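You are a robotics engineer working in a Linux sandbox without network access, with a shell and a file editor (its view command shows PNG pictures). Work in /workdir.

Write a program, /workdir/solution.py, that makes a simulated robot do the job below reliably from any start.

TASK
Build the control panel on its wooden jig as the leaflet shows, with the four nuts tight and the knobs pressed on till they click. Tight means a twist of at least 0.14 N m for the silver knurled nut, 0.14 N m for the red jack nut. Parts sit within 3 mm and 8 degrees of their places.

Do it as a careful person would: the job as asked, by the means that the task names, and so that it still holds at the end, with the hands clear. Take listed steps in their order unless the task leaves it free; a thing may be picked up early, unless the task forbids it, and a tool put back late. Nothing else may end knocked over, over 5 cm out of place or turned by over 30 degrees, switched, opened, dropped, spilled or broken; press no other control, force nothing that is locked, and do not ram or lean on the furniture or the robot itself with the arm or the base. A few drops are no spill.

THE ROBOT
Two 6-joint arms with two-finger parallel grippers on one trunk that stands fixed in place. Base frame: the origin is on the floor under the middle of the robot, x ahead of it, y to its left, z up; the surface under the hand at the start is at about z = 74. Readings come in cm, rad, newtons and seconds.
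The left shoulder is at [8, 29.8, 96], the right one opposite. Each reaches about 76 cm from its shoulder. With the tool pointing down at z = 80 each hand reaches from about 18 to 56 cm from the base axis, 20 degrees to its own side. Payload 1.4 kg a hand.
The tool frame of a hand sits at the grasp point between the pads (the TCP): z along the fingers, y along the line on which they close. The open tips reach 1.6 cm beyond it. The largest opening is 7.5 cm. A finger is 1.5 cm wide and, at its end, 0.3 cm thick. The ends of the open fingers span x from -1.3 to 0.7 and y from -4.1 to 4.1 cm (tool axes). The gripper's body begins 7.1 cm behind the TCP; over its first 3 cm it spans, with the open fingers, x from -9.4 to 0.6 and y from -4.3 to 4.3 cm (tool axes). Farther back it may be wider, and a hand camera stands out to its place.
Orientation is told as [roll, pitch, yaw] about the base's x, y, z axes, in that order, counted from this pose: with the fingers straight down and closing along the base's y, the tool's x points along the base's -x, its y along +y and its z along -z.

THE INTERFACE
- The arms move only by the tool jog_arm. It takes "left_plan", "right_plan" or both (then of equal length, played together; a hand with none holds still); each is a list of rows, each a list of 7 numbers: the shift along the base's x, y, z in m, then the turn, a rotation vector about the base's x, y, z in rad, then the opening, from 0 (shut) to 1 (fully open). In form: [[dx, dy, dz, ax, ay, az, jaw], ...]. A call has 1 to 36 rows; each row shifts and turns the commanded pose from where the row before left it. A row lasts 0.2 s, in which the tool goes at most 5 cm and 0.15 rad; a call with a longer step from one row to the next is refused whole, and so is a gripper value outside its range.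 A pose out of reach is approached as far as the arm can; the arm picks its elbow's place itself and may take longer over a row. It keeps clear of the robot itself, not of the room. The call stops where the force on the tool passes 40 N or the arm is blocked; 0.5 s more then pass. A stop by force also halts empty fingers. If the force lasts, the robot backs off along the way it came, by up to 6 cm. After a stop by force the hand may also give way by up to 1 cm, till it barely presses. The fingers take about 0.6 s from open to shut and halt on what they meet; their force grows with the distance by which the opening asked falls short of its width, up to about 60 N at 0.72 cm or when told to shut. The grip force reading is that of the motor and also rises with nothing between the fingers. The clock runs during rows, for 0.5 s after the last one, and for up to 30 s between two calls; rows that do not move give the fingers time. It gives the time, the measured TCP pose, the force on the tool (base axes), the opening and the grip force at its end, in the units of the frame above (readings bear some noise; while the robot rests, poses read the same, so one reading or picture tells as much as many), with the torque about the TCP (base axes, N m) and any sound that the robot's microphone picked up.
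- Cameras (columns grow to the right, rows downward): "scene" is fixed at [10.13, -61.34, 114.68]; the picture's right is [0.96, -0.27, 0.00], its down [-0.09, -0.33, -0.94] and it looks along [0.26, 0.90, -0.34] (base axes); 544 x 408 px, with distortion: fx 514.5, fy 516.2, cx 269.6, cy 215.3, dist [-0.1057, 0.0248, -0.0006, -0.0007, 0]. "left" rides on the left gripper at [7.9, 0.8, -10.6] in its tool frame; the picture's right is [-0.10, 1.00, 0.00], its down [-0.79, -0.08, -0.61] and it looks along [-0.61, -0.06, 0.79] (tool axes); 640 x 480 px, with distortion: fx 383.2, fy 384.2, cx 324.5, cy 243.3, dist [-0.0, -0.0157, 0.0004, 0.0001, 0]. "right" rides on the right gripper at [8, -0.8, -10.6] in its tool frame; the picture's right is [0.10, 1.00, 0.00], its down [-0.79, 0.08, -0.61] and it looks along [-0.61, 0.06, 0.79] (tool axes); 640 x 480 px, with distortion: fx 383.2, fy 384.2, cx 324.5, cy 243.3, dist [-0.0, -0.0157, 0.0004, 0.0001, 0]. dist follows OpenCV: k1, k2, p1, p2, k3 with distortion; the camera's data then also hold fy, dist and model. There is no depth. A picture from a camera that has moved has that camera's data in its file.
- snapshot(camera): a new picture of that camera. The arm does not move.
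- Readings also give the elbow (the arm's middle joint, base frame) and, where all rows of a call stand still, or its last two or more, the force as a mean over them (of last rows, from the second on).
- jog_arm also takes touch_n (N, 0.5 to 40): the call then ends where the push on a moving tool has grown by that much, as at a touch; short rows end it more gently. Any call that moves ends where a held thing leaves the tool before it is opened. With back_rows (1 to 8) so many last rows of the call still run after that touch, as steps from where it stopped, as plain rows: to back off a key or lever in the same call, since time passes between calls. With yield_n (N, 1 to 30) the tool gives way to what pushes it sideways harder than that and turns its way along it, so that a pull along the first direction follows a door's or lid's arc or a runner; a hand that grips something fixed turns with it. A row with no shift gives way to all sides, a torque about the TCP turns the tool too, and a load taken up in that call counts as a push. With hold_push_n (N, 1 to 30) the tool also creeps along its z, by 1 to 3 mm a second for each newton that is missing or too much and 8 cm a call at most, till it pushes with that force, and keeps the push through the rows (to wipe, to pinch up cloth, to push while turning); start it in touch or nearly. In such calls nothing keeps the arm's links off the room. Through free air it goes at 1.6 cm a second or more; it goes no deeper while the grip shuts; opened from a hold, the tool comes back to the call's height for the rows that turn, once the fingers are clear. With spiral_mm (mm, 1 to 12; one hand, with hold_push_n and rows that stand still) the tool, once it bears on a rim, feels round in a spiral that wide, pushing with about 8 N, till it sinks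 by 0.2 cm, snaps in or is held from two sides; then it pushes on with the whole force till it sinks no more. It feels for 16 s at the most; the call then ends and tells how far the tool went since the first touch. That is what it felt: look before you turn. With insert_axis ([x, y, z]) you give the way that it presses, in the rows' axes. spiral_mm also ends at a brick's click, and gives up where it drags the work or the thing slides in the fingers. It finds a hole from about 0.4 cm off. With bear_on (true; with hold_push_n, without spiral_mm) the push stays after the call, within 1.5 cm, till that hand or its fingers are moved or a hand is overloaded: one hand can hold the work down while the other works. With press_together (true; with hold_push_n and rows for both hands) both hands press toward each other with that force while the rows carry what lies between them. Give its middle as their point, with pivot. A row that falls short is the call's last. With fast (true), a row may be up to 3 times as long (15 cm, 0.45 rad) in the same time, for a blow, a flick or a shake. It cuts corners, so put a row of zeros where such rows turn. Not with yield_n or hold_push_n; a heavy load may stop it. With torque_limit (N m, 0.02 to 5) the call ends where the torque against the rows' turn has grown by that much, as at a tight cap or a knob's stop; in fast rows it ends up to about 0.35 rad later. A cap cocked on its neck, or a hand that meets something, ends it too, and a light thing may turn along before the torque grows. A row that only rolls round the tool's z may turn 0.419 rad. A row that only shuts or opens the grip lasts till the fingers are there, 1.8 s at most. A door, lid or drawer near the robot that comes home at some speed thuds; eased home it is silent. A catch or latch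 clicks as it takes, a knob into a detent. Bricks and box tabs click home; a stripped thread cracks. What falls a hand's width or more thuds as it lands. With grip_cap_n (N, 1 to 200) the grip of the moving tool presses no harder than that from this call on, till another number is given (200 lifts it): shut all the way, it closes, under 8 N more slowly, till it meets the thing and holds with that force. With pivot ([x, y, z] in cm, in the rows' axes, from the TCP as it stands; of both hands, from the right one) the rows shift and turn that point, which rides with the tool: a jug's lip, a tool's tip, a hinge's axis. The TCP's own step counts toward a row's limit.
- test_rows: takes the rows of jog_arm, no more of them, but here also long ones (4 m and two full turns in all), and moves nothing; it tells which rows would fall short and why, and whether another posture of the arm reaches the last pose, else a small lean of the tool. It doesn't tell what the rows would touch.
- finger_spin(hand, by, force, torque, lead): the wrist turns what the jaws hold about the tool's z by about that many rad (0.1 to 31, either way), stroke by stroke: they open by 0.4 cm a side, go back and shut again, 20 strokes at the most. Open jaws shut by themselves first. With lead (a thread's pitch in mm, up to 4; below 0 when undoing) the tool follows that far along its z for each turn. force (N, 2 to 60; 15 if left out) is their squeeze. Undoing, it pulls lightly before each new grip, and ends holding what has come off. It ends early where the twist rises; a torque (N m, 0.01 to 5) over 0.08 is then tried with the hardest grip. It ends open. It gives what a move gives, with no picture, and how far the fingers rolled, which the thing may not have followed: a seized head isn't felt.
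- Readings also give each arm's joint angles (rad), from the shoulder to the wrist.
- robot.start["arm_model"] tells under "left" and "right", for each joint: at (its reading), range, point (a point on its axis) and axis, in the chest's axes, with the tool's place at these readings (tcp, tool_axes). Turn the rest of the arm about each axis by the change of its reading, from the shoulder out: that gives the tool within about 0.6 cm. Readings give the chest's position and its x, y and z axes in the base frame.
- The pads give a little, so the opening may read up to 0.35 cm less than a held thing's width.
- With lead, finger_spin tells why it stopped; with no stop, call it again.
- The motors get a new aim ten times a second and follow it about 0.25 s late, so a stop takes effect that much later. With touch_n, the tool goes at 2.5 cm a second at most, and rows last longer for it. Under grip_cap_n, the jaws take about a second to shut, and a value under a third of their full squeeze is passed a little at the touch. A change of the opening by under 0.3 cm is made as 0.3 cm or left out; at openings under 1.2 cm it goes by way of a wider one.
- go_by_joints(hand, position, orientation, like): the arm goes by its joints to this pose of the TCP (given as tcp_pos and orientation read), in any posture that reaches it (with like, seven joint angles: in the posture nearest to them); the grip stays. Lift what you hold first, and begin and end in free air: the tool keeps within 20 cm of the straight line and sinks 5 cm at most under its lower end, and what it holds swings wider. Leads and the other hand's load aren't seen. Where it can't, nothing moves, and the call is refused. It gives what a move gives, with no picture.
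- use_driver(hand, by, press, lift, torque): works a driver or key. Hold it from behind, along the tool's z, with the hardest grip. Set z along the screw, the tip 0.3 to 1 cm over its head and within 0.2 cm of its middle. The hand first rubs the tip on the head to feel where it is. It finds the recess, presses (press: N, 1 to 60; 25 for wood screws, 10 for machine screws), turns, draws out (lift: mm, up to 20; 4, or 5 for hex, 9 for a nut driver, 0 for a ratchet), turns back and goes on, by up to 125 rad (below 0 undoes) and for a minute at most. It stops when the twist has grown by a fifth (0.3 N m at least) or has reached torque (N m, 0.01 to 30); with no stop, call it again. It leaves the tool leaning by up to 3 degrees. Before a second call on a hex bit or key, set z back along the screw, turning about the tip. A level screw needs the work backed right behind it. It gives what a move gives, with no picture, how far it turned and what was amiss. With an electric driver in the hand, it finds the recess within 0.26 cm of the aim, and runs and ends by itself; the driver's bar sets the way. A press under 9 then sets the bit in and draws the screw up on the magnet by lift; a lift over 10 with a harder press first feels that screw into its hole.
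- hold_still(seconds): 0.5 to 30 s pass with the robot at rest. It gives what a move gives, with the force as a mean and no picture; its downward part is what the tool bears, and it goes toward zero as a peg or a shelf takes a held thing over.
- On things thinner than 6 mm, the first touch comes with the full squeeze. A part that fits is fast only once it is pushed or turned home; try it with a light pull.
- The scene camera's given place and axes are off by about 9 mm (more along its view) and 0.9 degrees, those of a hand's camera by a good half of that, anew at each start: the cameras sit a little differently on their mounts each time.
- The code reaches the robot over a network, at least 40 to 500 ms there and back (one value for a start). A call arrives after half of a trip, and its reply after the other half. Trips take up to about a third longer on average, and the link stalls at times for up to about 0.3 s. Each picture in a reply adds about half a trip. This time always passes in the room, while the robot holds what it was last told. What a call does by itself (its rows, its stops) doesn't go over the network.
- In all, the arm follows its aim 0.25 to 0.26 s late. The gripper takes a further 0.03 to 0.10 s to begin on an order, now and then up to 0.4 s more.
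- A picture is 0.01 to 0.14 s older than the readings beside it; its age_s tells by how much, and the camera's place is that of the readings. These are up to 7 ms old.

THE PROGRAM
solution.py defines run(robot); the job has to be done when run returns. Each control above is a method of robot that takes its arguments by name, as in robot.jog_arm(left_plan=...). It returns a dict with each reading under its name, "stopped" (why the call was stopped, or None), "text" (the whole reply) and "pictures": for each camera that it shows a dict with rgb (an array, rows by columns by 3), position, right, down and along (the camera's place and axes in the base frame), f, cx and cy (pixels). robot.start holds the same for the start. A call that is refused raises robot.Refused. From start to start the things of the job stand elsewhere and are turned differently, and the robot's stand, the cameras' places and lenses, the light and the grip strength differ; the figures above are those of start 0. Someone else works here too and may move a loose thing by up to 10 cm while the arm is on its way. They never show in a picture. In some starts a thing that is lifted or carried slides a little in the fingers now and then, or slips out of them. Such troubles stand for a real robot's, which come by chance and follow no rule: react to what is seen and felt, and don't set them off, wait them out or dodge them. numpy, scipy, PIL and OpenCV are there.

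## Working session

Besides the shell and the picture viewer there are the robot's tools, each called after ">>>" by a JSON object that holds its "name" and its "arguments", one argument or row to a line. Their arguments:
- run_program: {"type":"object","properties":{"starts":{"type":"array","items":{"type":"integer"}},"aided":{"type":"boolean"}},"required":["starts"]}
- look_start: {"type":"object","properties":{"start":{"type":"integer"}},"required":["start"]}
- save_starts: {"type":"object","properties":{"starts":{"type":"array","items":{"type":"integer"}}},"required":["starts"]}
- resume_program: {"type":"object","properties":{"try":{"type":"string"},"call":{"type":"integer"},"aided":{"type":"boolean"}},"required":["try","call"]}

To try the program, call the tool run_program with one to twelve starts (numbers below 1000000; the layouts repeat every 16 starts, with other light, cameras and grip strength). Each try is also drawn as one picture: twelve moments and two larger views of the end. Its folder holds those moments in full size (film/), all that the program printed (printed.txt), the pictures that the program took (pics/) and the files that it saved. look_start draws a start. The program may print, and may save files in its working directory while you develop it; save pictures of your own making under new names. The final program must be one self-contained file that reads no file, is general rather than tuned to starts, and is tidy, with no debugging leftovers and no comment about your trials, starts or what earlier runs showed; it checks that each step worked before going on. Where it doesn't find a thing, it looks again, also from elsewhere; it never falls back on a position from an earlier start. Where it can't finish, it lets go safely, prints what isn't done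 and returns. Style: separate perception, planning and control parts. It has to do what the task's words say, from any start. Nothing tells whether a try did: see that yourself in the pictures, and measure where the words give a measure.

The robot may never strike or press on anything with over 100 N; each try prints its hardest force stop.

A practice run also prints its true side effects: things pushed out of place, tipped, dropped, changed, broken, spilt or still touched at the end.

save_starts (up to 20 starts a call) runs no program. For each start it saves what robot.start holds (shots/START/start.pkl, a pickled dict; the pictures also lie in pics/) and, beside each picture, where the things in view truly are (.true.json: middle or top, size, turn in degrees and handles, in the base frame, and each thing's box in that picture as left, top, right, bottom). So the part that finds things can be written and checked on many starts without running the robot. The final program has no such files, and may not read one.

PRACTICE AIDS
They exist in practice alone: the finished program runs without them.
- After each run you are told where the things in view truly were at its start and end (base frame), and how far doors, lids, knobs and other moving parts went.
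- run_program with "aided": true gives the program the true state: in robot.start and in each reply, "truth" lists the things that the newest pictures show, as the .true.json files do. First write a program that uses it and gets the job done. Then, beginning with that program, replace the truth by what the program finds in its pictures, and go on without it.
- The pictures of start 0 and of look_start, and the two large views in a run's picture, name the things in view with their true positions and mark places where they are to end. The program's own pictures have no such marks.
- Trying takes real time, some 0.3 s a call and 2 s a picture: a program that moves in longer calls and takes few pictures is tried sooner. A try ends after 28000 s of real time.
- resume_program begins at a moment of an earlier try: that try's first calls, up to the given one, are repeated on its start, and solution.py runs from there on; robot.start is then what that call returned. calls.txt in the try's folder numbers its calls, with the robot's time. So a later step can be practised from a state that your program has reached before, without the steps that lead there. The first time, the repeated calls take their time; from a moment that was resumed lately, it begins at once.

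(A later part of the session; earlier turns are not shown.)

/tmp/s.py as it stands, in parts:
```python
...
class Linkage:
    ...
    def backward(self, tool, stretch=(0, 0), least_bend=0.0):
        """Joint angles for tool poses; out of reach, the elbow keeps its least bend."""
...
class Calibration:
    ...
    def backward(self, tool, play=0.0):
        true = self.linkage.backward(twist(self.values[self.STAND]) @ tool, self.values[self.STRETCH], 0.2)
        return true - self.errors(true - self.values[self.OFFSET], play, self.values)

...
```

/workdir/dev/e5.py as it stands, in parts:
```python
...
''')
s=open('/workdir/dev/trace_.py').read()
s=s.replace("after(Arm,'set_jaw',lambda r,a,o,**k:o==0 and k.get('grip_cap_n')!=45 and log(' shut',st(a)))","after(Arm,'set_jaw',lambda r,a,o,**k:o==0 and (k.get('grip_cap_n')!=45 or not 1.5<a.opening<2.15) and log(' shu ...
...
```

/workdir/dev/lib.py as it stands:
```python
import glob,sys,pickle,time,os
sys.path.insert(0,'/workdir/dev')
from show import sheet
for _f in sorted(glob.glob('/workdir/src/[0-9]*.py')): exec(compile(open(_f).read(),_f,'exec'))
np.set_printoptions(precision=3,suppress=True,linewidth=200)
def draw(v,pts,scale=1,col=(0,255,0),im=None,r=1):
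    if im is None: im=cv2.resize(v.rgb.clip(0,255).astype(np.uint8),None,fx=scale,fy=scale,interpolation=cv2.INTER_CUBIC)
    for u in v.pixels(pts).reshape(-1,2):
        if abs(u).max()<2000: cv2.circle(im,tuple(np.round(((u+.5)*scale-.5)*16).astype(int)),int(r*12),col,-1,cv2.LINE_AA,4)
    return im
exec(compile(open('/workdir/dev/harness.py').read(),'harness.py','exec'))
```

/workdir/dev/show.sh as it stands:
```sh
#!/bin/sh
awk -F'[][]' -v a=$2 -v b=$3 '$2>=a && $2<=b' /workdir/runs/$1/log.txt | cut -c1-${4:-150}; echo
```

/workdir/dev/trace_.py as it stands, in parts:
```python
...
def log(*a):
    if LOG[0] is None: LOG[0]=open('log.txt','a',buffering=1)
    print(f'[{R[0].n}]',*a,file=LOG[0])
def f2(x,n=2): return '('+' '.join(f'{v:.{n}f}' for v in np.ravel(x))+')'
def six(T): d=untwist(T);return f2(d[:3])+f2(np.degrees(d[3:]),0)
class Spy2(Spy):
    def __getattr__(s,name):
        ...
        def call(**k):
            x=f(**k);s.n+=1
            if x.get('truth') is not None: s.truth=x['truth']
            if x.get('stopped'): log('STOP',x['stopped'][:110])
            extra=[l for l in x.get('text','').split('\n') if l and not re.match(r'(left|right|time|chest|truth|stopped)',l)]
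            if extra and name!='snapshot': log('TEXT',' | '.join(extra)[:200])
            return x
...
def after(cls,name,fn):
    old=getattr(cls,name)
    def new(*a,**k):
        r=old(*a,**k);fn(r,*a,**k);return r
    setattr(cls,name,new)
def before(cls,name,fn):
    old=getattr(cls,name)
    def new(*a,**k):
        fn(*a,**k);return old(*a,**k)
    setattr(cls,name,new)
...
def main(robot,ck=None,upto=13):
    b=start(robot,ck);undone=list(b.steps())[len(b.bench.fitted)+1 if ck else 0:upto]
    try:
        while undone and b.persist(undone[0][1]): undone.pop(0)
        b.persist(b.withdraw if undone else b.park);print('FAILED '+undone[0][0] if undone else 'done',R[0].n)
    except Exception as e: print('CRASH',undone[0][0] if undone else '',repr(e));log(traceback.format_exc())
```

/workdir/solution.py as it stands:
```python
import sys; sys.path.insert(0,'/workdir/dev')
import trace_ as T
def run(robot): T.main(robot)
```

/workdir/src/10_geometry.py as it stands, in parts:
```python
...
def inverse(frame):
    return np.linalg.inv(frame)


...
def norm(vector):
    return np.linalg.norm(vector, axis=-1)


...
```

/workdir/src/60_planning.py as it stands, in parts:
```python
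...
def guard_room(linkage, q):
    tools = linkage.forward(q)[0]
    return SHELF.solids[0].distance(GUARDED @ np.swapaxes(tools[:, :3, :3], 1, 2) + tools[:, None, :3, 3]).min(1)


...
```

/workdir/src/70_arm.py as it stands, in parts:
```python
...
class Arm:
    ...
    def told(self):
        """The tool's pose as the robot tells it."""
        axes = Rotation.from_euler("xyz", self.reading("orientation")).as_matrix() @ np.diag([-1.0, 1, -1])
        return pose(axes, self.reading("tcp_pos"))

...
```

```bash
cd /workdir; cat src/40_views.py; ls runs/024_start123/*.pkl | grep ck_
```

```text
# ======================================================================================
# Perception: pictures and edges
# ======================================================================================

BRIGHT_LEFT, BRIGHT_RIGHT, DARK_LINE, ANY_STEP = 1, -1, 0, 2


@dataclass
class Edges:
    """Points on a model's edges, with direction, look and the group that each belongs to."""
    points: np.ndarray
    directions: np.ndarray
    looks: np.ndarray
    groups: np.ndarray

    @classmethod
    def of(cls, pieces):
        """From pieces (polyline, number of points, look, group)."""
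        points, directions = zip(*[along(line, count) for line, count, _, _ in pieces])
        counts = [piece[1] for piece in pieces]
        return cls(np.vstack(points), np.vstack(directions),
                   np.repeat([piece[2] for piece in pieces], counts),
                   np.repeat([piece[3] for piece in pieces], counts))

    def __getitem__(self, chosen):
        return Edges(self.points[chosen], self.directions[chosen], self.looks[chosen], self.groups[chosen])


class View:
    """A hand camera's picture, with the camera's pose (eye) and the tool's."""

    def __init__(self, shot):
        self.rgb = shot["rgb"].astype(np.float32)
        self.focal = np.array([shot["f"], shot["fy"]])
        self.middle = np.array([shot["cx"], shot["cy"]])
        self.distortion = np.array(shot["dist"], float)
        axes = Rotation.from_matrix(np.array([shot["right"], shot["down"], shot["along"]]).T)
        self.told = pose(axes.as_matrix(), shot["position"])
        self.grey = cv2.GaussianBlur(self.rgb @ np.float32([0.5, 0.5, 0]), (0, 0), 0.6)
        self.free = np.ones(self.grey.shape, np.uint8)
        self.eye = self.tool = np.eye(4)

    def pixels(self, points, eye=None):
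        local = carry(inverse(self.eye if eye is None else eye), points)
        depth = np.maximum(local[..., 2], 0.5)
        x, y = local[..., 0] / depth, local[..., 1] / depth
        k1, k2, p1, p2, k3 = self.distortion
        r2 = np.minimum(x * x + y * y, 2.0)
        radial = 1 + r2 * (k1 + r2 * (k2 + r2 * k3))
        bent = [x * radial + 2 * p1 * x * y + p2 * (r2 + 2 * x * x),
                y * radial + p1 * (r2 + 2 * y * y) + 2 * p2 * x * y]
        return np.stack(bent, -1) * self.focal + self.middle

    @staticmethod
    def sample(image, pixels):
        pixels = pixels.astype(np.float32)
        return cv2.remap(image, pixels[..., 0], pixels[..., 1], cv2.INTER_LINEAR, borderMode=cv2.BORDER_REPLICATE)

    def sees(self, pixels, rim=3):
        size = np.array(self.grey.shape[::-1])
        index = np.clip(np.round(pixels), 0, size - 1).astype(int)
        inside = ((pixels > rim) & (pixels < size - 1 - rim)).all(-1)
        return inside & (self.free[index[..., 1], index[..., 0]] > 0)

    def mask_fingers(self, mount, opening):
        self.free[:] = 1
        self.free[375:] = 0
        heights = np.array([1.6, 0.24, -1.1, -2.2, -3.5, -7.1])
        back, thick = finger_section(heights)
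        for side in (1, -1):
            corners = np.array([[(x, side * (opening / 2 + y), z) for x in (b, FINGER_FRONT) for y in (0, t)]
                                for z, b, t in zip(heights, back, thick)])
            pixels = np.round(self.pixels(corners, mount)).astype(np.int32)
            for k in range(len(heights) - 1):
                cv2.fillConvexPoly(self.free, cv2.convexHull(pixels[k:k + 2].reshape(-1, 2)), 0)
        self.free = cv2.erode(self.free, np.ones((7, 7), np.uint8))

    def project(self, edges, eye):
        """Edge points in the picture and the normals to their left."""
        pixels = self.pixels(edges.points, eye)
        ahead = unit(self.pixels(edges.points + 0.02 * edges.directions, eye) - pixels)
        return pixels, np.stack([ahead[:, 1], -ahead[:, 0]], -1)

    def search(self, pixels, normals, looks, reach):
        """The best matching edge within reach of each pixel along its normal, and its strength."""
        steps = np.arange(-reach - 3, reach + 3.01, 0.5)
        spots = pixels[:, None] + steps[None, :, None] * normals[:, None]
        sideways = normals[:, None, ::-1] * [1, -1]
        if (looks == ANY_STEP).all():
            line = sum(self.sample(self.rgb, spots + k * sideways) for k in (-1, 0, 1)) / 3
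            response = norm(line[:, 8:-4] - line[:, 4:-8]) * 0.75
        else:
            line = sum(self.sample(self.grey, spots + k * sideways) for k in (-1, 0, 1)) / 3
            response = np.where(looks[:, None] == DARK_LINE, (line[:, 2:-10] + line[:, 10:-2]) / 2 - line[:, 6:-6],
                                (line[:, 8:-4] - line[:, 4:-8]) * looks[:, None])
        steps = steps[7:-7]
        peaks = (response[:, 1:-1] >= response[:, 2:]) & (response[:, 1:-1] >= response[:, :-2])
        best = np.argmax(peaks * response[:, 1:-1] * np.exp(-0.8 * (steps / reach) ** 2), 1)
        row = np.arange(len(best))
        before, top, after = (response[row, best + k] for k in range(3))
        found = peaks[row, best] & (top > 0)
        offset = steps[best] + 0.25 * (before - after) / np.minimum(before - 2 * top + after, -1e-6) * found
        return pixels + offset[:, None] * normals, np.where(found, top, 0)


@dataclass
class Fit:
    """The outcome of laying a model's edges on pictures."""
    frame: np.ndarray
    values: np.ndarray
    information: np.ndarray
    groups: np.ndarray
    matched: np.ndarray

    def share(self, *groups):
        chosen = np.isin(self.groups, groups) if groups else np.ones(len(self.groups), bool)
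        return self.matched[chosen].sum() / (chosen.sum() + 2)


def fit_edges(views, edges_in, frame_of, information, reaches, guess=None, strong=40.0):
    """Moves a model till its edges lie on those in the views.

    frame_of(values) is the model's pose, with values zero by prior; edges_in(view, frame, reach)
    gives the edges to look for. Bright things bleed over their edges, so a swell is fitted too.
    """
    count = len(information)
    values = np.r_[np.zeros(count) if guess is None else guess, 0.0]
    prior = np.pad(information, (0, 1))
    prior[-1, -1] = 0.3 ** -2
    for reach in reaches:
        frame, found = frame_of(values[:count]), []
        for view in views:
            edges = edges_in(view, frame, reach)
            pixels, normals = view.project(edges, inverse(frame) @ view.eye)
            seen = view.sees(pixels)
            if seen.sum() >= 4:
                edges, normals = edges[seen], normals[seen]
                found.append((view, edges, normals) + view.search(pixels[seen], normals, edges.looks, reach))
        if not found:
            return Fit(frame, values[:count], information, np.zeros(0, int), np.zeros(0, bool))
        strength = np.concatenate([entry[4] for entry in found])
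        weights = np.clip(strength / strong, 0, 1) ** 2 * (strength > 0.2 * strong)

        def misfit(trial):
            back = inverse(frame_of(trial[:count]))
            return np.concatenate([((view.pixels(edges.points, back @ view.eye) - targets) * normals).sum(1)
                                   - trial[-1] * (edges.looks % 2 * edges.looks)
                                   for view, edges, normals, targets, _ in found])

        values, total = least_squares(misfit, values, 0 * values, prior, weights, max(0.7, 0.6 * reach))
    matched = (np.abs(misfit(values)) < 0.9) & (weights > 0.08)
    return Fit(frame_of(values[:count]), values[:count], inverse(inverse(total)[:count, :count]),
               np.concatenate([entry[1].groups for entry in found]), matched)


# ======================================================================================
# Perception: the fingers and the jig
# ======================================================================================

def finger_edges(opening):
    """The outline of both fingers as their own camera sees it, in the tool's frame."""
    pieces = []
    back, thick = FINGER_BACK[:4], FINGER_THICKNESS[:4]
    lines = [([(FINGER_FRONT, 0.05, TIP), (FINGER_FRONT, thick[0][0] - 0.05, TIP)], 8),
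             ([(back[0][0], 0, TIP), (FINGER_FRONT - 0.05, 0, TIP)], 8)]
    for k in range(3):
        lines.append(([(x, 0, z) for x, z in (back[k + 1], back[k])], 12))
        lines.append(([(FINGER_FRONT, y, z) for y, z in thick[k:k + 2]], 16))
    for side in (1, -1):
        pieces += [((np.array(line) + [0, opening / 2 + 0.013, 0]) * [1, side, 1], count, side, side)
                   for line, count in lines]
    return Edges.of(pieces)


def find_mount(view, nominal):
    """How the camera sits on the hand, from a picture of the open fingers."""
    edges = finger_edges(FULL_OPENING)
    information = spread([0.4] * 3, [0.006] * 3)
    view.eye = nominal
    pixels, normals = view.project(edges, nominal)
    image = cv2.GaussianBlur(np.log(view.rgb.max(2) + 20), (0, 0), 1.5)
    slides = np.stack(np.meshgrid(*[np.arange(-52, 53, 1.5)] * 2), -1).reshape(-1, 1, 2)
    near_tip = edges.points[:, 2] > 0.3
    for side in (1, -1):
        own = edges.groups == side
        outward = 4 * normals[own] * edges.looks[own, None]
        step = view.sample(image, pixels[own] + slides + outward) - view.sample(image, pixels[own] + slides - outward)
        pixels[own] += slides[(step.clip(-0.7, 0.7) @ (1 + 2 * near_tip[own])).argmax()]
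    guess, _ = least_squares(lambda six: (view.pixels(edges.points, twist(six) @ nominal) - pixels)[near_tip].ravel() / 4,
                             np.zeros(6), np.zeros(6), information, rounds=3)
    return fit_edges([view], lambda *_: edges, lambda six: inverse(twist(six)), information, (8, 5, 3, 2, 2), guess, 30)


OUTLINE, LETTERS, FIRST_POCKET = 0, 1, 2


def jig_edges():
    (long_x, long_y), pieces = JIG_HALF, []
    inner = JIG_HALF - JIG_CORNER
    for k, corner in enumerate([(1, 1), (-1, 1), (-1, -1), (1, -1)]):
        pieces.append((arc(inner * corner, JIG_CORNER, k * np.pi / 2, (k + 1) * np.pi / 2), 4, BRIGHT_LEFT, OUTLINE))
    for side in (1, -1):
        pieces.append((side * np.array([(long_x, -inner[1]), (long_x, inner[1])]), 80, BRIGHT_LEFT, OUTLINE))
        pieces.append((side * np.array([(inner[0], long_y), (-inner[0], long_y)]), 30, BRIGHT_LEFT, OUTLINE))
    for k, ((x, y, _), radius, strokes) in enumerate(zip(POCKETS, POCKET_RADII, LABELS)):
        half, end = SLOT_HALF_WIDTH, x - SLOT_LENGTH
        sweep, neck = np.pi - np.arcsin(half / radius) - 0.1, x - np.sqrt(radius ** 2 - half ** 2) - 0.1
        rim = [(arc((x, y), radius, -sweep, sweep), 28), ([(neck, y + half), (end + 0.1, y + half)], 7),
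               ([(end, y + half - 0.1), (end, y - half + 0.1)], 7), ([(end + 0.1, y - half), (neck, y - half)], 7)]
        pieces += [(line, count, BRIGHT_RIGHT, FIRST_POCKET + k) for line, count in rim]
        for stroke in map(np.array, strokes):
            pieces.append((np.c_[LABEL_X + stroke[:, 1], y - stroke[:, 0]], 12 if len(stroke) > 2 else 4,
                           DARK_LINE, LETTERS))
    return Edges.of(pieces)


JIG_EDGES = jig_edges()


def track_jig(view, doubt, covers=(), strict=False):
    """Corrects the view's pose on the jig's edges. Gives the tool's covariance, or None."""
    tool, eye = view.tool, view.eye
    shown = JIG_EDGES[~hidden(JIG_EDGES.points, eye[:3, 3], covers, margin=0.15)]

    def edges_in(_view, _frame, reach):
        return shown[(shown.groups == OUTLINE) | (reach < 5) | ((shown.groups != LETTERS) & (reach < 8))]

    def frame_of(six):
        return tool @ inverse(twist(six)) @ inverse(tool)

    pixels = 383 * doubt / norm(eye[:3, 3])
    reaches = [reach for reach in (32, 20, 12, 7) if reach < 3.5 * pixels] + [4, 3, 2]
    fit = fit_edges([view], edges_in, frame_of, spread([doubt] * 3, [0.06 * doubt] * 3), reaches)
    inner = fit.share(*range(LETTERS, FIRST_POCKET + 4))
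    if fit.matched.sum() < 70 or fit.share(OUTLINE) < 0.55 or inner < 0.4:
        return None
    if strict and (fit.matched.sum() < 220 or fit.share(LETTERS) < 0.45):
        return None
    view.eye, view.tool = inverse(fit.frame) @ eye, inverse(fit.frame) @ tool
    return inverse(fit.information)


def jig_guesses(view):
    """Poses, in the view's frame of reference, where a block of wood of the jig's size lies on the mat."""
    cell = 0.3
    ground = np.stack(np.meshgrid(np.arange(-25, 30, cell), np.arange(-40, 40, cell), [TABLE / 2], indexing="ij"), -1)
    ground = ground[:, :, 0]
    pixels = view.pixels(ground)
    seen, colour = view.sees(pixels), view.sample(view.rgb, pixels)
    if seen.sum() < 2000:
        return []
    warmth = (colour[..., 0] - colour[..., 2]) / (colour[..., 0] + colour[..., 2] + 20)
    wood = np.clip((warmth - np.percentile(warmth[seen], 8) - 0.08) / 0.12, 0, 1)
    wood = ((2 * wood - 1) * seen).astype(np.float32)
    grid = np.stack(np.meshgrid(np.arange(-36, 37) * cell, np.arange(-48, 49) * cell, indexing="ij"), -1)
    yaws, scores = np.radians(np.arange(-27, 28, 3)), []
    for yaw in yaws:
        beyond = (np.abs(grid @ turn_about(2, yaw)[:2, :2]) - JIG_HALF).max(-1)
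        inside, around = beyond < 0, (beyond > 0.6) & (beyond < 2.6)
        means = [cv2.filter2D(wood, -1, (part / part.sum()).astype(np.float32), borderType=cv2.BORDER_CONSTANT)
                 for part in (inside, around)]
        scores.append(means[0].clip(0) * (-means[1]).clip(0))
    scores, guesses = np.array(scores), []
    while len(guesses) < 3 and scores.max() > 0.12:
        k, i, j = np.unravel_index(scores.argmax(), scores.shape)
        guesses.append(upright(np.r_[ground[i, j, :2], 0], yaws[k]))
        scores[:, max(i - 8, 0):i + 9, max(j - 8, 0):j + 9] = 0
    return guesses


def find_jig(view):
    """Looks for the jig anywhere in the view; as track_jig."""
    eye, tool = view.eye, view.tool
    for guess in jig_guesses(view):
        view.eye, view.tool = inverse(guess) @ eye, inverse(guess) @ tool
        covariance = track_jig(view, 1.5, strict=True)
        if covariance is not None:
            return covariance
    view.eye, view.tool = eye, tool
    return None


runs/024_start123/ck_0.pkl
runs/024_start123/ck_113.pkl
runs/024_start123/ck_133.pkl
runs/024_start123/ck_156.pkl
runs/024_start123/ck_337.pkl
runs/024_start123/ck_51.pkl
```

```bash
cd /workdir; cat > dev/sol_ck.py <<'E'
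import sys; sys.path.insert(0,'/workdir/dev')
import trace_ as T
from trace_ import *
def run(robot):
    def lk(v,a,*x,**k):
        c=a.calibration
        log(' look',a.side,int(v.on_jig),'eye',f2(v.eye[:3,3],1),'drift',f2(a.drift),'stand',f2(c.values[:6]),'off',f2(c.values[6:12],3),'lag',f2(a.lag,3))
        if T.R[0].n>214: raise KeyboardInterrupt
    after(Arm,'look',lk)
    before(Worker,'go',lambda s,a,g,*x,**k:log(' go',a.side,f2(g[:3,3],1)))
    after(Worker,'go',lambda r,s,a,g,*x,**k:log(' gone',a.side,six(inverse(g)@a.tool),f2(a.q)))
    try: T.main(robot,ck='/workdir/runs/024_start123/ck_156.pkl',upto=5)
    except KeyboardInterrupt: pass
E
cp dev/sol_ck.py solution.py
```

```text
(no output)
```

>>> {"name": "resume_program", "arguments": {
  "try": "024_start123",
  "call": 156,
  "aided": true
}}

```text
start 123: the program ran to its end; ended at 452 s after 60 calls; force stops 0; side effects: none; picture: runs/025_start123/film.png
truly, at the start (base frame, cm): large volume potentiometer middle [45.3, 1.7, 75.8], turned -101.0 degrees; large volume potentiometer middle [27.7, 5.2, 75.8], turned 166.0 degrees; blue tone potentiometer middle [35.4, 2.3, 75.8], turned 124.0 degrees; black jack socket middle [37.2, 7.7, 75.0], turned -98.0 degrees; tapered control panel middle [24.6, -10.2, 75.1], turned -94.0 degrees; silver knurled nut middle [42.2, -22.6, 74.4], turned -146.0 degrees; silver knurled nut middle [41.5, -12.4, 74.4], turned -39.0 degrees; red jack nut middle [25.5, -16.9, 74.4], turned 146.0 degrees; black skirted knob middle [34.3, -28.6, 74.9], turned 142.0 degrees; black skirted knob middle [24.0, -24.6, 74.9], turned -109.0 degrees; black skirted knob middle [44.1, -32.5, 74.9], turned -117.0 degrees; steel pole piece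 middle [31.0, -38.0, 75.8], turned -90.0 degrees; steel pole piece middle [35.0, -38.0, 75.8], turned -90.0 degrees; steel pole piece middle [39.0, -38.0, 75.8], turned -90.0 degrees; steel pole piece middle [31.0, -42.0, 75.8], turned -90.0 degrees; steel pole piece middle [35.0, -42.0, 75.8], turned -90.0 degrees
truly, at the end (base frame, cm): large volume potentiometer middle [33.4, -7.8, 77.7], turned -90.0 degrees; large volume potentiometer middle [33.5, -3.4, 77.7], turned -90.0 degrees; blue tone potentiometer middle [33.4, -12.2, 77.7], turned -90.0 degrees; black jack socket middle [31.1, 9.0, 75.0], turned -99.0 degrees; tapered control panel middle [24.6, -10.2, 75.1], turned -94.0 degrees; silver knurled nut middle [42.2, -22.6, 74.4], turned -146.0 degrees; black skirted knob middle [34.3, -28.6, 74.9], turned 142.0 degrees; black skirted knob middle [24.0, -24.6, 74.9], turned -109.0 degrees; black skirted knob middle [44.1, -32.5, 74.9], turned -117.0 degrees; short spreader middle [36.0, 35.8, 76.4], turned 0.0 degrees; green pickup base middle [21.3, -55.5, 76.2], turned -90.0 degrees; leaflet middle [60.7, -10.4, 87.3], turned -86.0 degrees; notched spine middle [52.5, 35.8, 76.0], turned 0.0 degrees; bent mahogany rib middle [46.0, 44.0, 76.7], turned -90.0 degrees; red pickup cover middle [44.0, -55.5, 75.4], turned -90.0 degrees; wide neck block middle [40.0, 46.0, 77.6], turned -90.0 degrees
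Mishap: the jack socket is no longer where it was
```

```bash
cd /workdir; dev/show.sh 025_start123 150 220 220
```

```text
[156] STEP 3 cpu 0
[156] pick jack socket (4.8 17.6 -2.5) right cost 1.0 yaw 12 tilt 10 out(0.0 0.0 4.5)
[156]  go right (4.6 17.5 4.4)
[156]  go left (-6.2 52.3 20.0)
[157]  gone left (-0.13 -0.03 -0.13)(-0 0 0) (-0.43 0.02 1.86 1.24 1.59 -0.45)
[158]  gone right (-3.46 -2.53 -0.21)(1 1 -0) (0.77 1.20 0.59 1.26 1.68 0.58)
[159]  look right 0 eye (-0.9 12.0 14.9) drift (0.00 0.00 0.00) stand (33.50 -9.64 76.45 0.01 0.02 0.01) off (-0.000 0.000 0.000 -0.027 -0.025 -0.020) lag (-0.017 -0.165 0.325 -0.174 -0.013 0.044)
[159]  again 0.00 (0.02 0.02 0.00) jig 0 err(6.1 -1.3 0.1)1
[159]  go left (5.6 15.9 4.2)
[159]  go right (-7.0 -32.2 19.6)
[160]  gone right (2.42 3.41 3.97)(1 -1 0) (-0.36 -0.08 2.15 1.09 1.60 -0.33)
[161]  gone left (0.01 0.23 -0.36)(0 -0 -0) (0.65 1.02 1.01 1.27 1.57 -0.07)
[162]  look left 1 eye (1.6 20.5 16.2) drift (-0.02 -0.05 0.02) stand (32.48 -10.40 76.13 -0.01 0.02 -0.00) off (-0.000 0.012 0.002 0.006 -0.014 0.018) lag (0.002 0.000 0.005 -0.001 -0.000 0.005)
[162]  again 0.00 (0.05 0.09 0.00) jig 1 err(6.2 -1.2 0.1)1
[162] MISHAP the jack socket is no longer where it was
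[163]  go right (2.9 -7.7 4.0)
[163]  go left (-6.2 52.3 20.0)
[164]  gone left (-0.11 -0.00 0.09)(0 0 -0) (-0.44 0.03 1.87 1.24 1.58 -0.46)
[165]  gone right (-1.41 -0.40 -0.85)(-0 1 -1) (0.15 0.59 1.82 0.87 1.42 1.02)
[166]  look right 1 eye (-1.8 -5.8 17.0) drift (0.01 0.02 0.00) stand (33.50 -9.64 76.46 0.01 0.02 0.01) off (-0.000 0.000 0.000 -0.026 -0.025 -0.020) lag (-0.048 -0.075 0.133 -0.070 -0.011 0.016)
[166]  seated 0.30 (-0.10 0.02 0.35)(-2 -3 3) jig 1 err(2.1 -25.5 2.3)12
[166]  go right (2.4 -5.5 5.9)
[167]  gone right (-0.47 -0.74 -0.10)(-0 -0 0) (0.38 0.72 1.53 1.10 1.55 0.22)
[168]  look right 1 eye (-2.9 -9.2 18.2) drift (-0.02 -0.01 -0.00) stand (33.50 -9.64 76.46 0.01 0.02 0.01) off (-0.000 0.000 0.000 -0.027 -0.025 -0.020) lag (-0.031 -0.079 0.143 -0.070 -0.011 0.028)
[168]  seated 0.31 (-0.09 -0.08 -0.05)(2 -2 -0) jig 1 err(2.1 -25.6 1.9)9
[168]  go right (1.8 -5.4 7.9)
[169]  gone right (-0.11 -0.29 0.06)(0 -0 0) (0.44 0.67 1.53 1.15 1.57 0.10)
[170]  look right 1 eye (-3.2 -9.6 20.1) drift (-0.01 0.01 -0.04) stand (33.50 -9.64 76.45 0.01 0.02 0.01) off (-0.000 0.000 0.000 -0.027 -0.025 -0.020) lag (-0.028 -0.079 0.142 -0.068 -0.012 0.029)
[170]  seated 0.30 (-0.08 -0.07 -0.07)(2 -1 -0) jig 1 err(2.1 -25.6 1.9)9
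[170]  go right (-12.4 -19.7 9.4)
[171]  gone right (0.51 1.35 1.28)(-0 -0 -0) (0.18 0.02 2.42 0.92 1.62 -0.15)
[172]  look right 0 eye (-18.7 -22.6 20.5) drift (0.00 0.00 0.00) stand (33.50 -9.64 76.45 0.01 0.02 0.01) off (-0.000 0.000 0.000 -0.027 -0.025 -0.020) lag (-0.071 -0.070 0.088 -0.021 -0.003 -0.012)
[172]  go right (1.0 -19.9 9.4)
[173]  gone right (0.05 -0.59 -0.81)(0 -0 -1) (-0.04 0.49 1.73 1.14 1.57 0.14)
[174]  look right 1 eye (-5.5 -21.3 22.5) drift (-0.00 0.02 -0.01) stand (33.48 -9.65 76.44 0.01 0.02 0.01) off (-0.000 0.000 0.001 -0.027 -0.025 -0.020) lag (-0.061 -0.059 0.099 -0.041 -0.012 0.005)
[174]  go right (12.9 -19.8 9.4)
[175]  gone right (-0.60 -0.99 -0.53)(-0 -0 0) (-0.01 1.05 0.78 1.53 1.59 0.00)
[176]  look right 0 eye (7.3 -22.8 22.1) drift (0.00 0.00 0.00) stand (33.48 -9.65 76.44 0.01 0.02 0.01) off (-0.000 0.000 0.001 -0.027 -0.025 -0.020) lag (-0.043 -0.090 0.173 -0.080 -0.008 0.019)
[176]  go right (11.8 -6.8 9.4)
[177]  gone right (-1.69 -13.99 -0.59)(-0 5 0) (-0.01 1.05 0.77 1.54 1.59 0.00)
[178]  look right 0 eye (7.3 -22.8 22.2) drift (0.00 0.00 0.00) stand (33.48 -9.65 76.44 0.01 0.02 0.01) off (-0.000 0.000 0.001 -0.027 -0.025 -0.020) lag (0.077 -0.137 0.256 -0.153 -0.019 0.137)
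[178]  go right (0.6 -6.7 9.4)
[179]  gone right (-6.98 -18.44 -1.55)(-4 -0 20) (-0.03 1.05 0.77 1.53 1.59 -0.01)
[180]  look right 0 eye (7.4 -23.6 22.0) drift (0.00 0.00 0.00) stand (33.48 -9.65 76.44 0.01 0.02 0.01) off (-0.000 0.000 0.001 -0.027 -0.025 -0.020) lag (0.261 -0.321 0.587 -0.298 -0.026 0.177)
[180]  go right (-12.7 -6.7 9.4)
[181]  gone right (-10.45 -28.47 -2.04)(-7 -1 40) (-0.03 1.05 0.78 1.52 1.59 -0.01)
[182]  look right 0 eye (7.4 -23.6 21.9) drift (0.00 0.00 0.00) stand (33.48 -9.65 76.44 0.01 0.02 0.01) off (-0.000 0.000 0.001 -0.027 -0.025 -0.020) lag (0.563 -0.660 1.137 -0.506 -0.031 0.195)
[182]  go right (-12.6 6.3 9.4)
[183]  gone right (-8.70 -37.45 -1.91)(-5 -1 30) (-0.03 1.05 0.76 1.53 1.59 -0.01)
[184]  look right 0 eye (7.5 -23.6 22.0) drift (0.00 0.00 0.00) stand (33.48 -9.65 76.44 0.01 0.02 0.01) off (-0.000 0.000 0.001 -0.027 -0.025 -0.020) lag (0.956 -0.874 1.512 -0.671 -0.065 0.372)
[184]  go right (-0.0 6.2 9.4)
[185]  gone right (16.94 -26.04 2.64)(-10 -1 60) (-0.03 1.06 0.75 1.54 1.59 -0.00)
[186]  look right 0 eye (7.6 -23.5 22.0) drift (0.00 0.00 0.00) stand (33.48 -9.65 76.44 0.01 0.02 0.01) off (-0.000 0.000 0.001 -0.027 -0.025 -0.020) lag (1.290 -0.959 1.671 -0.745 -0.051 0.282)
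[186]  go right (13.3 5.6 9.4)
[187]  gone right (-20.85 -16.90 -3.85)(8 -1 -47) (-0.03 1.06 0.76 1.52 1.59 0.02)
[188]  look right 0 eye (7.5 -23.2 21.8) drift (0.00 0.00 0.00) stand (33.48 -9.65 76.44 0.01 0.02 0.01) off (-0.000 0.000 0.001 -0.027 -0.025 -0.020) lag (1.470 -0.948 1.649 -0.780 -0.121 0.793)
[188]  go right (-12.7 18.3 9.4)
[189]  gone right (4.91 -47.96 0.62)(-7 -1 41) (-0.03 1.07 0.73 1.54 1.59 0.00)
[190]  look right 0 eye (7.8 -23.5 21.8) drift (0.00 0.00 0.00) stand (33.48 -9.65 76.44 0.01 0.02 0.01) off (-0.000 0.000 0.001 -0.027 -0.025 -0.020) lag (1.933 -0.989 1.722 -0.814 -0.154 0.965)
[190]  go left (11.6 16.9 9.5)
[190]  go right (-7.0 -32.2 19.6)
[191]  gone right (-21.23 11.22 10.45)(-1 10 2) (-0.02 1.08 0.72 1.54 1.58 0.02)
[192]  gone left (0.11 0.07 -0.02)(0 -0 0) (0.67 1.04 0.78 1.42 1.70 -0.93)
[193]  look left 0 eye (12.6 23.0 21.2) drift (0.00 0.00 0.00) stand (32.48 -10.40 76.13 -0.01 0.02 -0.00) off (-0.000 0.012 0.002 0.006 -0.014 0.018) lag (0.003 -0.003 0.004 0.000 0.001 0.004)
[193]  go left (0.5 16.5 9.5)
[194]  gone left (0.01 0.28 -0.06)(-0 -0 0) (0.68 0.76 1.30 1.26 1.55 0.12)
[195]  look left 1 eye (-4.1 20.5 21.2) drift (0.00 -0.00 -0.03) stand (32.49 -10.40 76.11 -0.01 0.02 -0.00) off (-0.000 0.012 0.001 0.006 -0.014 0.018) lag (0.005 -0.002 0.004 -0.002 -0.005 0.010)
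[195]  go left (-9.0 2.5 6.9)
[196]  gone left (0.08 -0.15 -0.14)(0 -1 -0) (1.12 1.03 0.87 1.39 1.55 0.05)
[197]  look left 1 eye (-11.4 8.2 18.7) drift (0.02 -0.01 -0.00) stand (32.48 -10.40 76.12 -0.01 0.02 -0.00) off (-0.000 0.012 0.002 0.006 -0.014 0.018) lag (0.004 0.012 -0.017 0.012 -0.002 0.004)
[197]  go left (-12.8 0.8 6.4)
[198]  gone left (0.07 -0.01 0.12)(1 -0 -0) (1.19 0.73 1.40 1.15 1.23 -2.00)
[199]  look left 0 eye (-1.7 -0.1 13.3) drift (0.00 0.00 0.00) stand (32.48 -10.40 76.12 -0.01 0.02 -0.00) off (-0.000 0.012 0.002 0.006 -0.014 0.018) lag (0.006 0.001 -0.002 -0.001 0.000 0.002)
[199]  go left (-12.8 -7.2 6.4)
[200]  gone left (-0.00 0.02 -0.19)(-0 -0 0) (1.25 1.08 0.73 1.42 1.23 -1.94)
[201]  look left 0 eye (-1.7 -8.2 13.7) drift (0.00 0.00 0.00) stand (32.48 -10.40 76.12 -0.01 0.02 -0.00) off (-0.000 0.012 0.002 0.006 -0.014 0.018) lag (0.007 0.005 -0.005 -0.000 0.001 0.008)
[201]  go left (-11.0 14.5 6.9)
[202]  gone left (0.03 0.02 0.07)(-0 -0 1) (1.02 0.57 1.72 1.02 1.57 -0.06)
[203]  look left 1 eye (-13.2 20.1 18.5) drift (0.00 -0.01 -0.00) stand (32.48 -10.39 76.12 -0.01 0.02 -0.00) off (-0.000 0.012 0.001 0.006 -0.013 0.018) lag (0.006 0.006 -0.008 0.002 -0.000 0.014)
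[203]  go right (-7.5 -3.6 6.8)
[203]  go left (-6.2 52.3 20.0)
[204]  gone left (-0.50 0.25 -0.17)(0 -0 -0) (-0.45 0.04 1.85 1.24 1.58 -0.46)
[205]  gone right (12.02 -19.64 -6.40)(-17 9 -7) (-0.06 0.49 1.63 1.53 1.63 -0.83)
[206]  look right 1 eye (-2.3 -32.7 27.2) drift (-0.01 0.00 0.01) stand (33.48 -9.65 76.46 0.01 0.02 0.01) off (-0.000 0.000 0.001 -0.027 -0.025 -0.020) lag (2.368 -1.437 1.530 -1.363 -0.180 1.454)
[206]  go right (5.5 0.4 6.8)
[207]  gone right (31.71 -13.62 -6.05)(-8 20 -6) (-0.09 0.28 1.87 1.53 1.87 -0.81)
[208]  look right 0 eye (-7.1 -33.6 31.4) drift (0.00 0.00 0.00) stand (33.48 -9.65 76.46 0.01 0.02 0.01) off (-0.000 0.000 0.001 -0.027 -0.025 -0.020) lag (2.901 -0.919 0.928 -1.532 -0.395 2.013)
[208]  go right (-13.0 7.7 6.3)
[209]  gone right (11.62 40.21 -13.16)(-17 0 82) (-0.25 0.44 1.75 1.53 1.84 -1.74)
[210]  look right 0 eye (2.9 -41.6 24.0) drift (0.00 0.00 0.00) stand (33.48 -9.65 76.46 0.01 0.02 0.01) off (-0.000 0.000 0.001 -0.027 -0.025 -0.020) lag (3.194 -0.972 1.125 -2.001 -0.867 1.847)
[210] survey pla(-8 -0) sil(9 -13) kno(11 -23) sil(-16 16) kno(1 -19) kno(-9 -15) jac(-1 19) sil(8 -2)
[210] pick jack socket (-1.3 18.9 -2.5) right cost 0.9 yaw -19 tilt 5 out(0.0 0.0 4.5)
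[210]  go right (-1.5 18.9 4.3)
[212]  gone right (-8.90 -56.59 -24.21)(68 38 -60) (-0.02 -0.04 2.24 1.53 2.84 -0.46)
[213]  look right 0 eye (-14.1 -28.0 40.1) drift (0.00 0.00 0.00) stand (33.48 -9.65 76.46 0.01 0.02 0.01) off (-0.000 0.000 0.001 -0.027 -0.025 -0.020) lag (3.068 -0.187 0.227 -2.356 -1.814 2.386)
[213]  again 0.00 (0.00 0.00 0.00) jig 0 err(-0.0 -0.0 0.0)0
[213]  go left (-0.2 17.3 4.2)
[213]  go right (-7.0 -32.2 19.6)
[214]  gone right (5.98 -4.72 -9.54)(61 45 -42) (-0.02 -0.03 2.24 1.53 2.84 -0.46)
[215]  gone left (0.29 0.10 -0.13)(-0 0 -0) (0.68 0.78 1.47 1.06 1.55 0.13)
[216]  look left 1 eye (-5.1 21.2 16.1) drift (0.03 -0.03 0.02) stand (32.48 -10.39 76.16 -0.01 0.02 -0.00) off (-0.000 0.012 0.001 0.007 -0.014 0.018) lag (0.008 0.001 0.002 -0.001 -0.003 0.009)
```

```bash
cd /workdir; cat > dev/sol_ck.py <<'E'
import sys; sys.path.insert(0,'/workdir/dev')
import trace_ as T
from trace_ import *
def run(robot):
    def sd(r,a,aims,**k):
        gap=six(inverse(aims[-1])@a.told)
        log(' sent',a.side,len(aims),gap,f2(a.q),'aimq',f2(a.linkage.backward(aims[-1])))
        if norm(a.told[:3,3]-aims[-1][:3,3])>1.5:
            log(a.state['text']);log([k for k in a.state]);
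            for T_ in aims: log('   ',f2(T_[:3,3],1),f2(a.linkage.backward(T_)),f2(guard_room(a.linkage,a.linkage.backward(T_)[None])))
        if T.R[0].n>159: raise KeyboardInterrupt
    after(Arm,'send',sd)
    try: T.main(robot,ck='/workdir/runs/024_start123/ck_156.pkl',upto=5)
    except KeyboardInterrupt: pass
E
cp dev/sol_ck.py solution.py
```

```text
(no output)
```

>>> {"name": "resume_program", "arguments": {
  "try": "024_start123",
  "call": 156,
  "aided": true
}}

```text
start 123: the program ran to its end; ended at 334 s after 4 calls; force stops 0; side effects: none; picture: runs/026_start123/film.png
truly, at the start (base frame, cm): large volume potentiometer middle [45.3, 1.7, 75.8], turned -101.0 degrees; large volume potentiometer middle [27.7, 5.2, 75.8], turned 166.0 degrees; blue tone potentiometer middle [35.4, 2.3, 75.8], turned 124.0 degrees; black jack socket middle [37.2, 7.7, 75.0], turned -98.0 degrees; tapered control panel middle [24.6, -10.2, 75.1], turned -94.0 degrees; silver knurled nut middle [42.2, -22.6, 74.4], turned -146.0 degrees; silver knurled nut middle [41.5, -12.4, 74.4], turned -39.0 degrees; red jack nut middle [25.5, -16.9, 74.4], turned 146.0 degrees; black skirted knob middle [34.3, -28.6, 74.9], turned 142.0 degrees; black skirted knob middle [24.0, -24.6, 74.9], turned -109.0 degrees; black skirted knob middle [44.1, -32.5, 74.9], turned -117.0 degrees; steel pole piece middle [31.0, -38.0, 75.8], turned -90.0 degrees; steel pole piece middle [35.0, -38.0, 75.8], turned -90.0 degrees; steel pole piece middle [39.0, -38.0, 75.8], turned -90.0 degrees; steel pole piece middle [31.0, -42.0, 75.8], turned -90.0 degrees; steel pole piece middle [35.0, -42.0, 75.8], turned -90.0 degrees
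truly, at the end (base frame, cm): large volume potentiometer middle [33.4, -7.8, 77.7], turned -90.0 degrees; large volume potentiometer middle [33.5, -3.4, 77.7], turned -90.0 degrees; blue tone potentiometer middle [33.4, -12.2, 77.7], turned -90.0 degrees; black jack socket middle [31.1, 9.0, 75.0], turned -99.0 degrees; tapered control panel middle [24.6, -10.2, 75.1], turned -94.0 degrees; silver knurled nut middle [42.2, -22.6, 74.4], turned -146.0 degrees; silver knurled nut middle [41.5, -12.4, 74.4], turned -39.0 degrees; red jack nut middle [25.5, -16.9, 74.4], turned 146.0 degrees; black skirted knob middle [34.3, -28.6, 74.9], turned 142.0 degrees; black skirted knob middle [24.0, -24.6, 74.9], turned -109.0 degrees; black skirted knob middle [44.1, -32.5, 74.9], turned -117.0 degrees; steel pole piece middle [27.0, -38.0, 75.8], turned -90.0 degrees; steel pole piece middle [27.0, -42.0, 75.8], turned -90.0 degrees; steel pole piece middle [31.0, -38.0, 75.8], turned -90.0 degrees; steel pole piece middle [31.0, -42.0, 75.8], turned -90.0 degrees; steel pole piece middle [35.0, -38.0, 75.8], turned -90.0 degrees
```

```bash
cd /workdir; cut -c1-600 runs/026_start123/log.txt | head -120
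```

```text
[156] STEP 3 cpu 1
[156] pick jack socket (4.8 17.6 -2.5) right cost 1.0 yaw 12 tilt 10 out(0.0 0.0 4.5)
[157]  sent left 36 (-0.16 0.08 0.01)(-0 0 0) (-0.44 0.02 1.86 1.24 1.59 -0.45) aimq (-0.44 0.02 1.87 1.24 1.59 -0.45)
[158]  sent right 28 (-1.88 0.96 -0.02)(1 0 -3) (0.77 1.18 0.62 1.24 1.68 0.58) aimq (0.77 1.00 0.98 1.05 1.67 0.64)
[158] time: 327.4
left_tcp_pos: [26.94, 42.32, 96.53]
left_orientation: [0.03, -0.007, -0.018]
left_contact_force: [0.1, 0.5, -0.5]
left_wrist_torque: [-0.04, -0.03, -0.06]
left_opening: 3.57
left_finger_force: 0.0
left_joint angles: [-0.436, 0.019, 0.0, 1.862, 1.241, 1.593, -0.454]
left_elbow: [8.31, 31.09, 122.4]
right_tcp_pos: [41.6, 5.49, 81.78]
right_orientation: [-0.042, -0.141, 0.192]
right_contact_force: [0.9, 0.8, 1.1]
right_wrist_torque: [-0.01, 0.04, 0.03]
right_opening: 3.19
right_finger_force: 0.0
right_joint angles: [0.773, 1.178, 0.0, 0.628, 1.239, 1.684, 0.579]
right_elbow: [24.9, -11.6, 106.09]
right joints allow a turn about the tool's z of: [1.396, -2.618]
chest position: [-0.01, -0.0, 96.02]
chest axes: [[1.0, 0.0, 0.0], [0.0, 1.0, 0.0], [0.0, 0.0, 1.0]]
[158] ['stopped', 'text', 'time', 'left_tcp_pos', 'left_orientation', 'left_contact_force', 'left_wrist_torque', 'left_opening', 'left_finger_force', 'left_joint angles', 'left_elbow', 'right_tcp_pos', 'right_orientation', 'right_contact_force', 'right_wrist_torque', 'right_opening', 'right_finger_force', 'right_joint angles', 'right_elbow', "right joints allow a turn about the tool's z of", 'chest position', 'chest axes', 'truth', 'pictures']
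[158]     (24.1 -40.3 93.9) (-0.42 -0.03 2.03 1.19 1.60 -0.34) (9.17)
[158]     (24.5 -40.1 93.9) (-0.41 -0.02 2.02 1.19 1.60 -0.33) (9.51)
[158]     (25.1 -39.9 93.9) (-0.39 -0.00 2.00 1.19 1.60 -0.32) (9.95)
[158]     (25.8 -39.7 93.9) (-0.37 0.01 1.98 1.18 1.60 -0.30) (10.53)
[158]     (26.8 -39.3 93.9) (-0.35 0.04 1.96 1.18 1.60 -0.28) (11.31)
[158]     (27.9 -38.7 93.8) (-0.31 0.07 1.93 1.18 1.60 -0.25) (12.30)
[158]     (29.3 -38.0 93.7) (-0.27 0.11 1.89 1.17 1.60 -0.22) (13.53)
[158]     (31.0 -36.9 93.6) (-0.22 0.15 1.85 1.17 1.61 -0.17) (14.98)
[158]     (32.8 -35.6 93.3) (-0.16 0.20 1.80 1.16 1.61 -0.13) (16.63)
[158]     (34.7 -33.8 93.0) (-0.09 0.25 1.74 1.15 1.61 -0.07) (18.40)
[158]     (36.7 -31.6 92.5) (-0.02 0.32 1.68 1.14 1.62 -0.02) (20.19)
[158]     (38.6 -29.0 91.9) (0.05 0.38 1.61 1.13 1.62 0.05) (21.86)
[158]     (40.2 -26.1 91.2) (0.13 0.45 1.54 1.13 1.63 0.11) (23.36)
[158]     (41.6 -22.9 90.3) (0.21 0.51 1.48 1.12 1.63 0.17) (24.60)
[158]     (42.6 -19.4 89.4) (0.28 0.58 1.41 1.11 1.64 0.24) (25.52)
[158]     (43.3 -16.0 88.4) (0.36 0.65 1.34 1.10 1.64 0.30) (26.02)
[158]     (43.6 -12.6 87.4) (0.43 0.71 1.28 1.09 1.65 0.36) (26.12)
[158]     (43.5 -9.4 86.4) (0.49 0.76 1.22 1.08 1.65 0.41) (25.86)
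[158]     (43.2 -6.5 85.4) (0.55 0.81 1.17 1.08 1.65 0.46) (25.35)
[158]     (42.8 -4.0 84.6) (0.60 0.86 1.13 1.07 1.66 0.50) (24.69)
[158]     (42.2 -1.9 83.8) (0.64 0.89 1.09 1.07 1.66 0.53) (24.00)
[158]     (41.7 -0.1 83.2) (0.68 0.92 1.06 1.06 1.66 0.56) (23.34)
[158]     (41.2 1.2 82.7) (0.71 0.95 1.03 1.06 1.66 0.58) (22.76)
[158]     (40.8 2.3 82.3) (0.73 0.97 1.02 1.06 1.66 0.60) (22.27)
[158]     (40.5 3.1 82.0) (0.74 0.98 1.00 1.05 1.67 0.62) (21.88)
[158]     (40.2 3.7 81.7) (0.76 0.99 0.99 1.05 1.67 0.63) (21.55)
[158]     (39.9 4.2 81.5) (0.77 1.00 0.98 1.05 1.67 0.64) (21.25)
[158]     (39.9 4.3 81.5) (0.77 1.00 0.98 1.05 1.67 0.64) (21.17)
[159]  again 0.00 (0.00 0.00 0.00) jig 0 err(6.1 -1.3 0.1)1
[160]  sent right 29 (-1.73 1.39 -0.31)(1 0 -3) (-0.35 -0.08 2.13 1.11 1.60 -0.33) aimq (-0.46 -0.11 2.17 1.11 1.58 -0.38)
[160] time: 334.1
left_tcp_pos: [26.92, 42.26, 96.52]
left_orientation: [0.03, -0.007, -0.018]
left_contact_force: [0.2, -0.3, 0.6]
left_wrist_torque: [0.0, 0.05, 0.01]
left_opening: 3.57
left_finger_force: 0.1
left_joint angles: [-0.435, 0.019, 0.0, 1.864, 1.239, 1.593, -0.452]
left_elbow: [8.3, 31.0, 122.4]
right_tcp_pos: [23.97, -38.74, 92.51]
right_orientation: [-0.024, 0.028, -0.021]
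right_contact_force: [2.0, -0.8, 0.4]
right_wrist_torque: [-0.01, -0.03, 0.02]
right_opening: 3.19
right_finger_force: 0.1
right_joint angles: [-0.354, -0.077, 0.0, 2.124, 1.114, 1.602, -0.333]
right_elbow: [5.99, -30.01, 122.3]
right joints allow a turn about the tool's z of: [2.618, -1.745]
chest position: [-0.01, -0.0, 96.02]
chest axes: [[1.0, 0.0, 0.0], [0.0, 1.0, 0.0], [0.0, 0.0, 1.0]]
[160] ['stopped', 'text', 'time', 'left_tcp_pos', 'left_orientation', 'left_contact_force', 'left_wrist_torque', 'left_opening', 'left_finger_force', 'left_joint angles', 'left_elbow', 'right_tcp_pos', 'right_orientation', 'right_contact_force', 'right_wrist_torque', 'right_opening', 'right_finger_force', 'right_joint angles', 'right_elbow', "right joints allow a turn about the tool's z of", 'chest position', 'chest axes', 'truth', 'pictures']
[160]     (41.0 3.4 81.9) (0.74 1.02 0.93 1.09 1.67 0.61) (22.37)
[160]     (41.3 2.8 82.1) (0.73 1.01 0.95 1.09 1.67 0.60) (22.68)
[160]     (41.6 2.0 82.4) (0.71 0.99 0.96 1.09 1.66 0.59) (23.04)
[160]     (41.9 1.0 82.8) (0.69 0.97 0.98 1.09 1.66 0.57) (23.49)
[160]     (42.4 -0.3 83.3) (0.67 0.95 1.01 1.09 1.66 0.55) (24.01)
[160]     (42.8 -1.9 83.9) (0.64 0.92 1.04 1.09 1.66 0.52) (24.60)
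[160]     (43.3 -3.9 84.6) (0.60 0.88 1.08 1.09 1.66 0.49) (25.22)
[160]     (43.7 -6.2 85.4) (0.55 0.84 1.13 1.09 1.65 0.45) (25.82)
[160]     (44.0 -9.0 86.3) (0.50 0.78 1.19 1.09 1.65 0.41) (26.27)
[160]     (44.0 -12.0 87.2) (0.43 0.73 1.25 1.09 1.64 0.36) (26.50)
[160]     (43.7 -15.3 88.1) (0.37 0.67 1.32 1.09 1.64 0.30) (26.41)
[160]     (43.1 -18.6 89.1) (0.30 0.60 1.39 1.09 1.63 0.24) (25.93)
[160]     (42.1 -22.0 89.9) (0.22 0.53 1.47 1.09 1.63 0.18) (25.04)
[160]     (40.7 -25.2 90.7) (0.15 0.46 1.55 1.10 1.62 0.12) (23.79)
[160]     (39.1 -28.2 91.3) (0.07 0.39 1.62 1.10 1.62 0.06) (22.25)
[160]     (37.1 -30.8 91.9) (-0.00 0.32 1.70 1.10 1.61 -0.00) (20.49)
[160]     (35.1 -33.0 92.2) (-0.07 0.25 1.77 1.10 1.61 -0.06) (18.61)
[160]     (33.1 -34.9 92.5) (-0.14 0.19 1.84 1.10 1.60 -0.12) (16.64)
[160]     (31.1 -36.3 92.6) (-0.20 0.13 1.90 1.10 1.60 -0.17) (14.76)
[160]     (29.2 -37.4 92.7) (-0.25 0.08 1.96 1.10 1.60 -0.21) (13.04)
[160]     (27.6 -38.2 92.7) (-0.30 0.03 2.01 1.10 1.59 -0.25) (11.52)
[160]     (26.3 -38.8 92.6) (-0.34 -0.00 2.05 1.11 1.59 -0.28) (10.25)
[160]     (25.1 -39.2 92.5) (-0.37 -0.03 2.08 1.11 1.59 -0.31) (9.21)
[160]     (24.2 -39.5 92.5) (-0.40 -0.06 2.11 1.11 1.59 -0.33) (8.39)
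[160]     (23.5 -39.7 92.4) (-0.42 -0.08 2.13 1.11 1.58 -0.35) (7.77)
[160]     (23.0 -39.8 92.3) (-0.43 -0.09 2.14 1.11 1.58 -0.36) (7.30)
[160]     (22.5 -39.9 92.3) (-0.45 -0.10 2.16 1.11 1.58 -0.37) (6.93)
[160]     (22.1 -40.0 92.2) (-0.46 -0.11 2.17 1.11 1.58 -0.38) (6.61)
[160]     (22.1 -40.0 92.2) (-0.46 -0.11 2.17 1.11 1.58 -0.38) (6.59)
```

```bash
cd /workdir; python - <<'E'
import re
p='dev/trace_.py';s=open(p).read()
s=s.replace("""not re.match(r'(left|right|time|chest|truth|stopped)',l)]""","""not re.match(r'((left|right)_(tcp_pos|orientation|contact_force|wrist_torque|opening|finger_force|joint angles|elbow):|(left|right) joints allow|time|chest|truth|stopped)',l)]""")
open(p,'w').write(s)
E
cat > dev/sol_ck.py <<'E'
import sys; sys.path.insert(0,'/workdir/dev')
import trace_ as T
from trace_ import *
def run(robot):
    def sd(r,a,aims,**k):
        gap=six(inverse(aims[-1])@a.told)
        log(' sent',a.side,len(aims),gap,f2(a.q),'aimq',f2(a.linkage.backward(aims[-1])))
        if norm(a.told[:3,3]-aims[-1][:3,3])>1.5 and not hasattr(T,'dn'):
            T.dn=1
            log(a.state['text']);log([k for k in a.state]);
            for T_ in aims: log('   ',f2(T_[:3,3],1),f2(a.linkage.backward(T_)),f2(guard_room(a.linkage,a.linkage.backward(T_)[None])))
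        if T.R[0].n>112: raise KeyboardInterrupt
    after(Arm,'send',sd)
    try: T.main(robot)
    except KeyboardInterrupt: pass
E
cp dev/sol_ck.py solution.py
```

```text
(no output)
```

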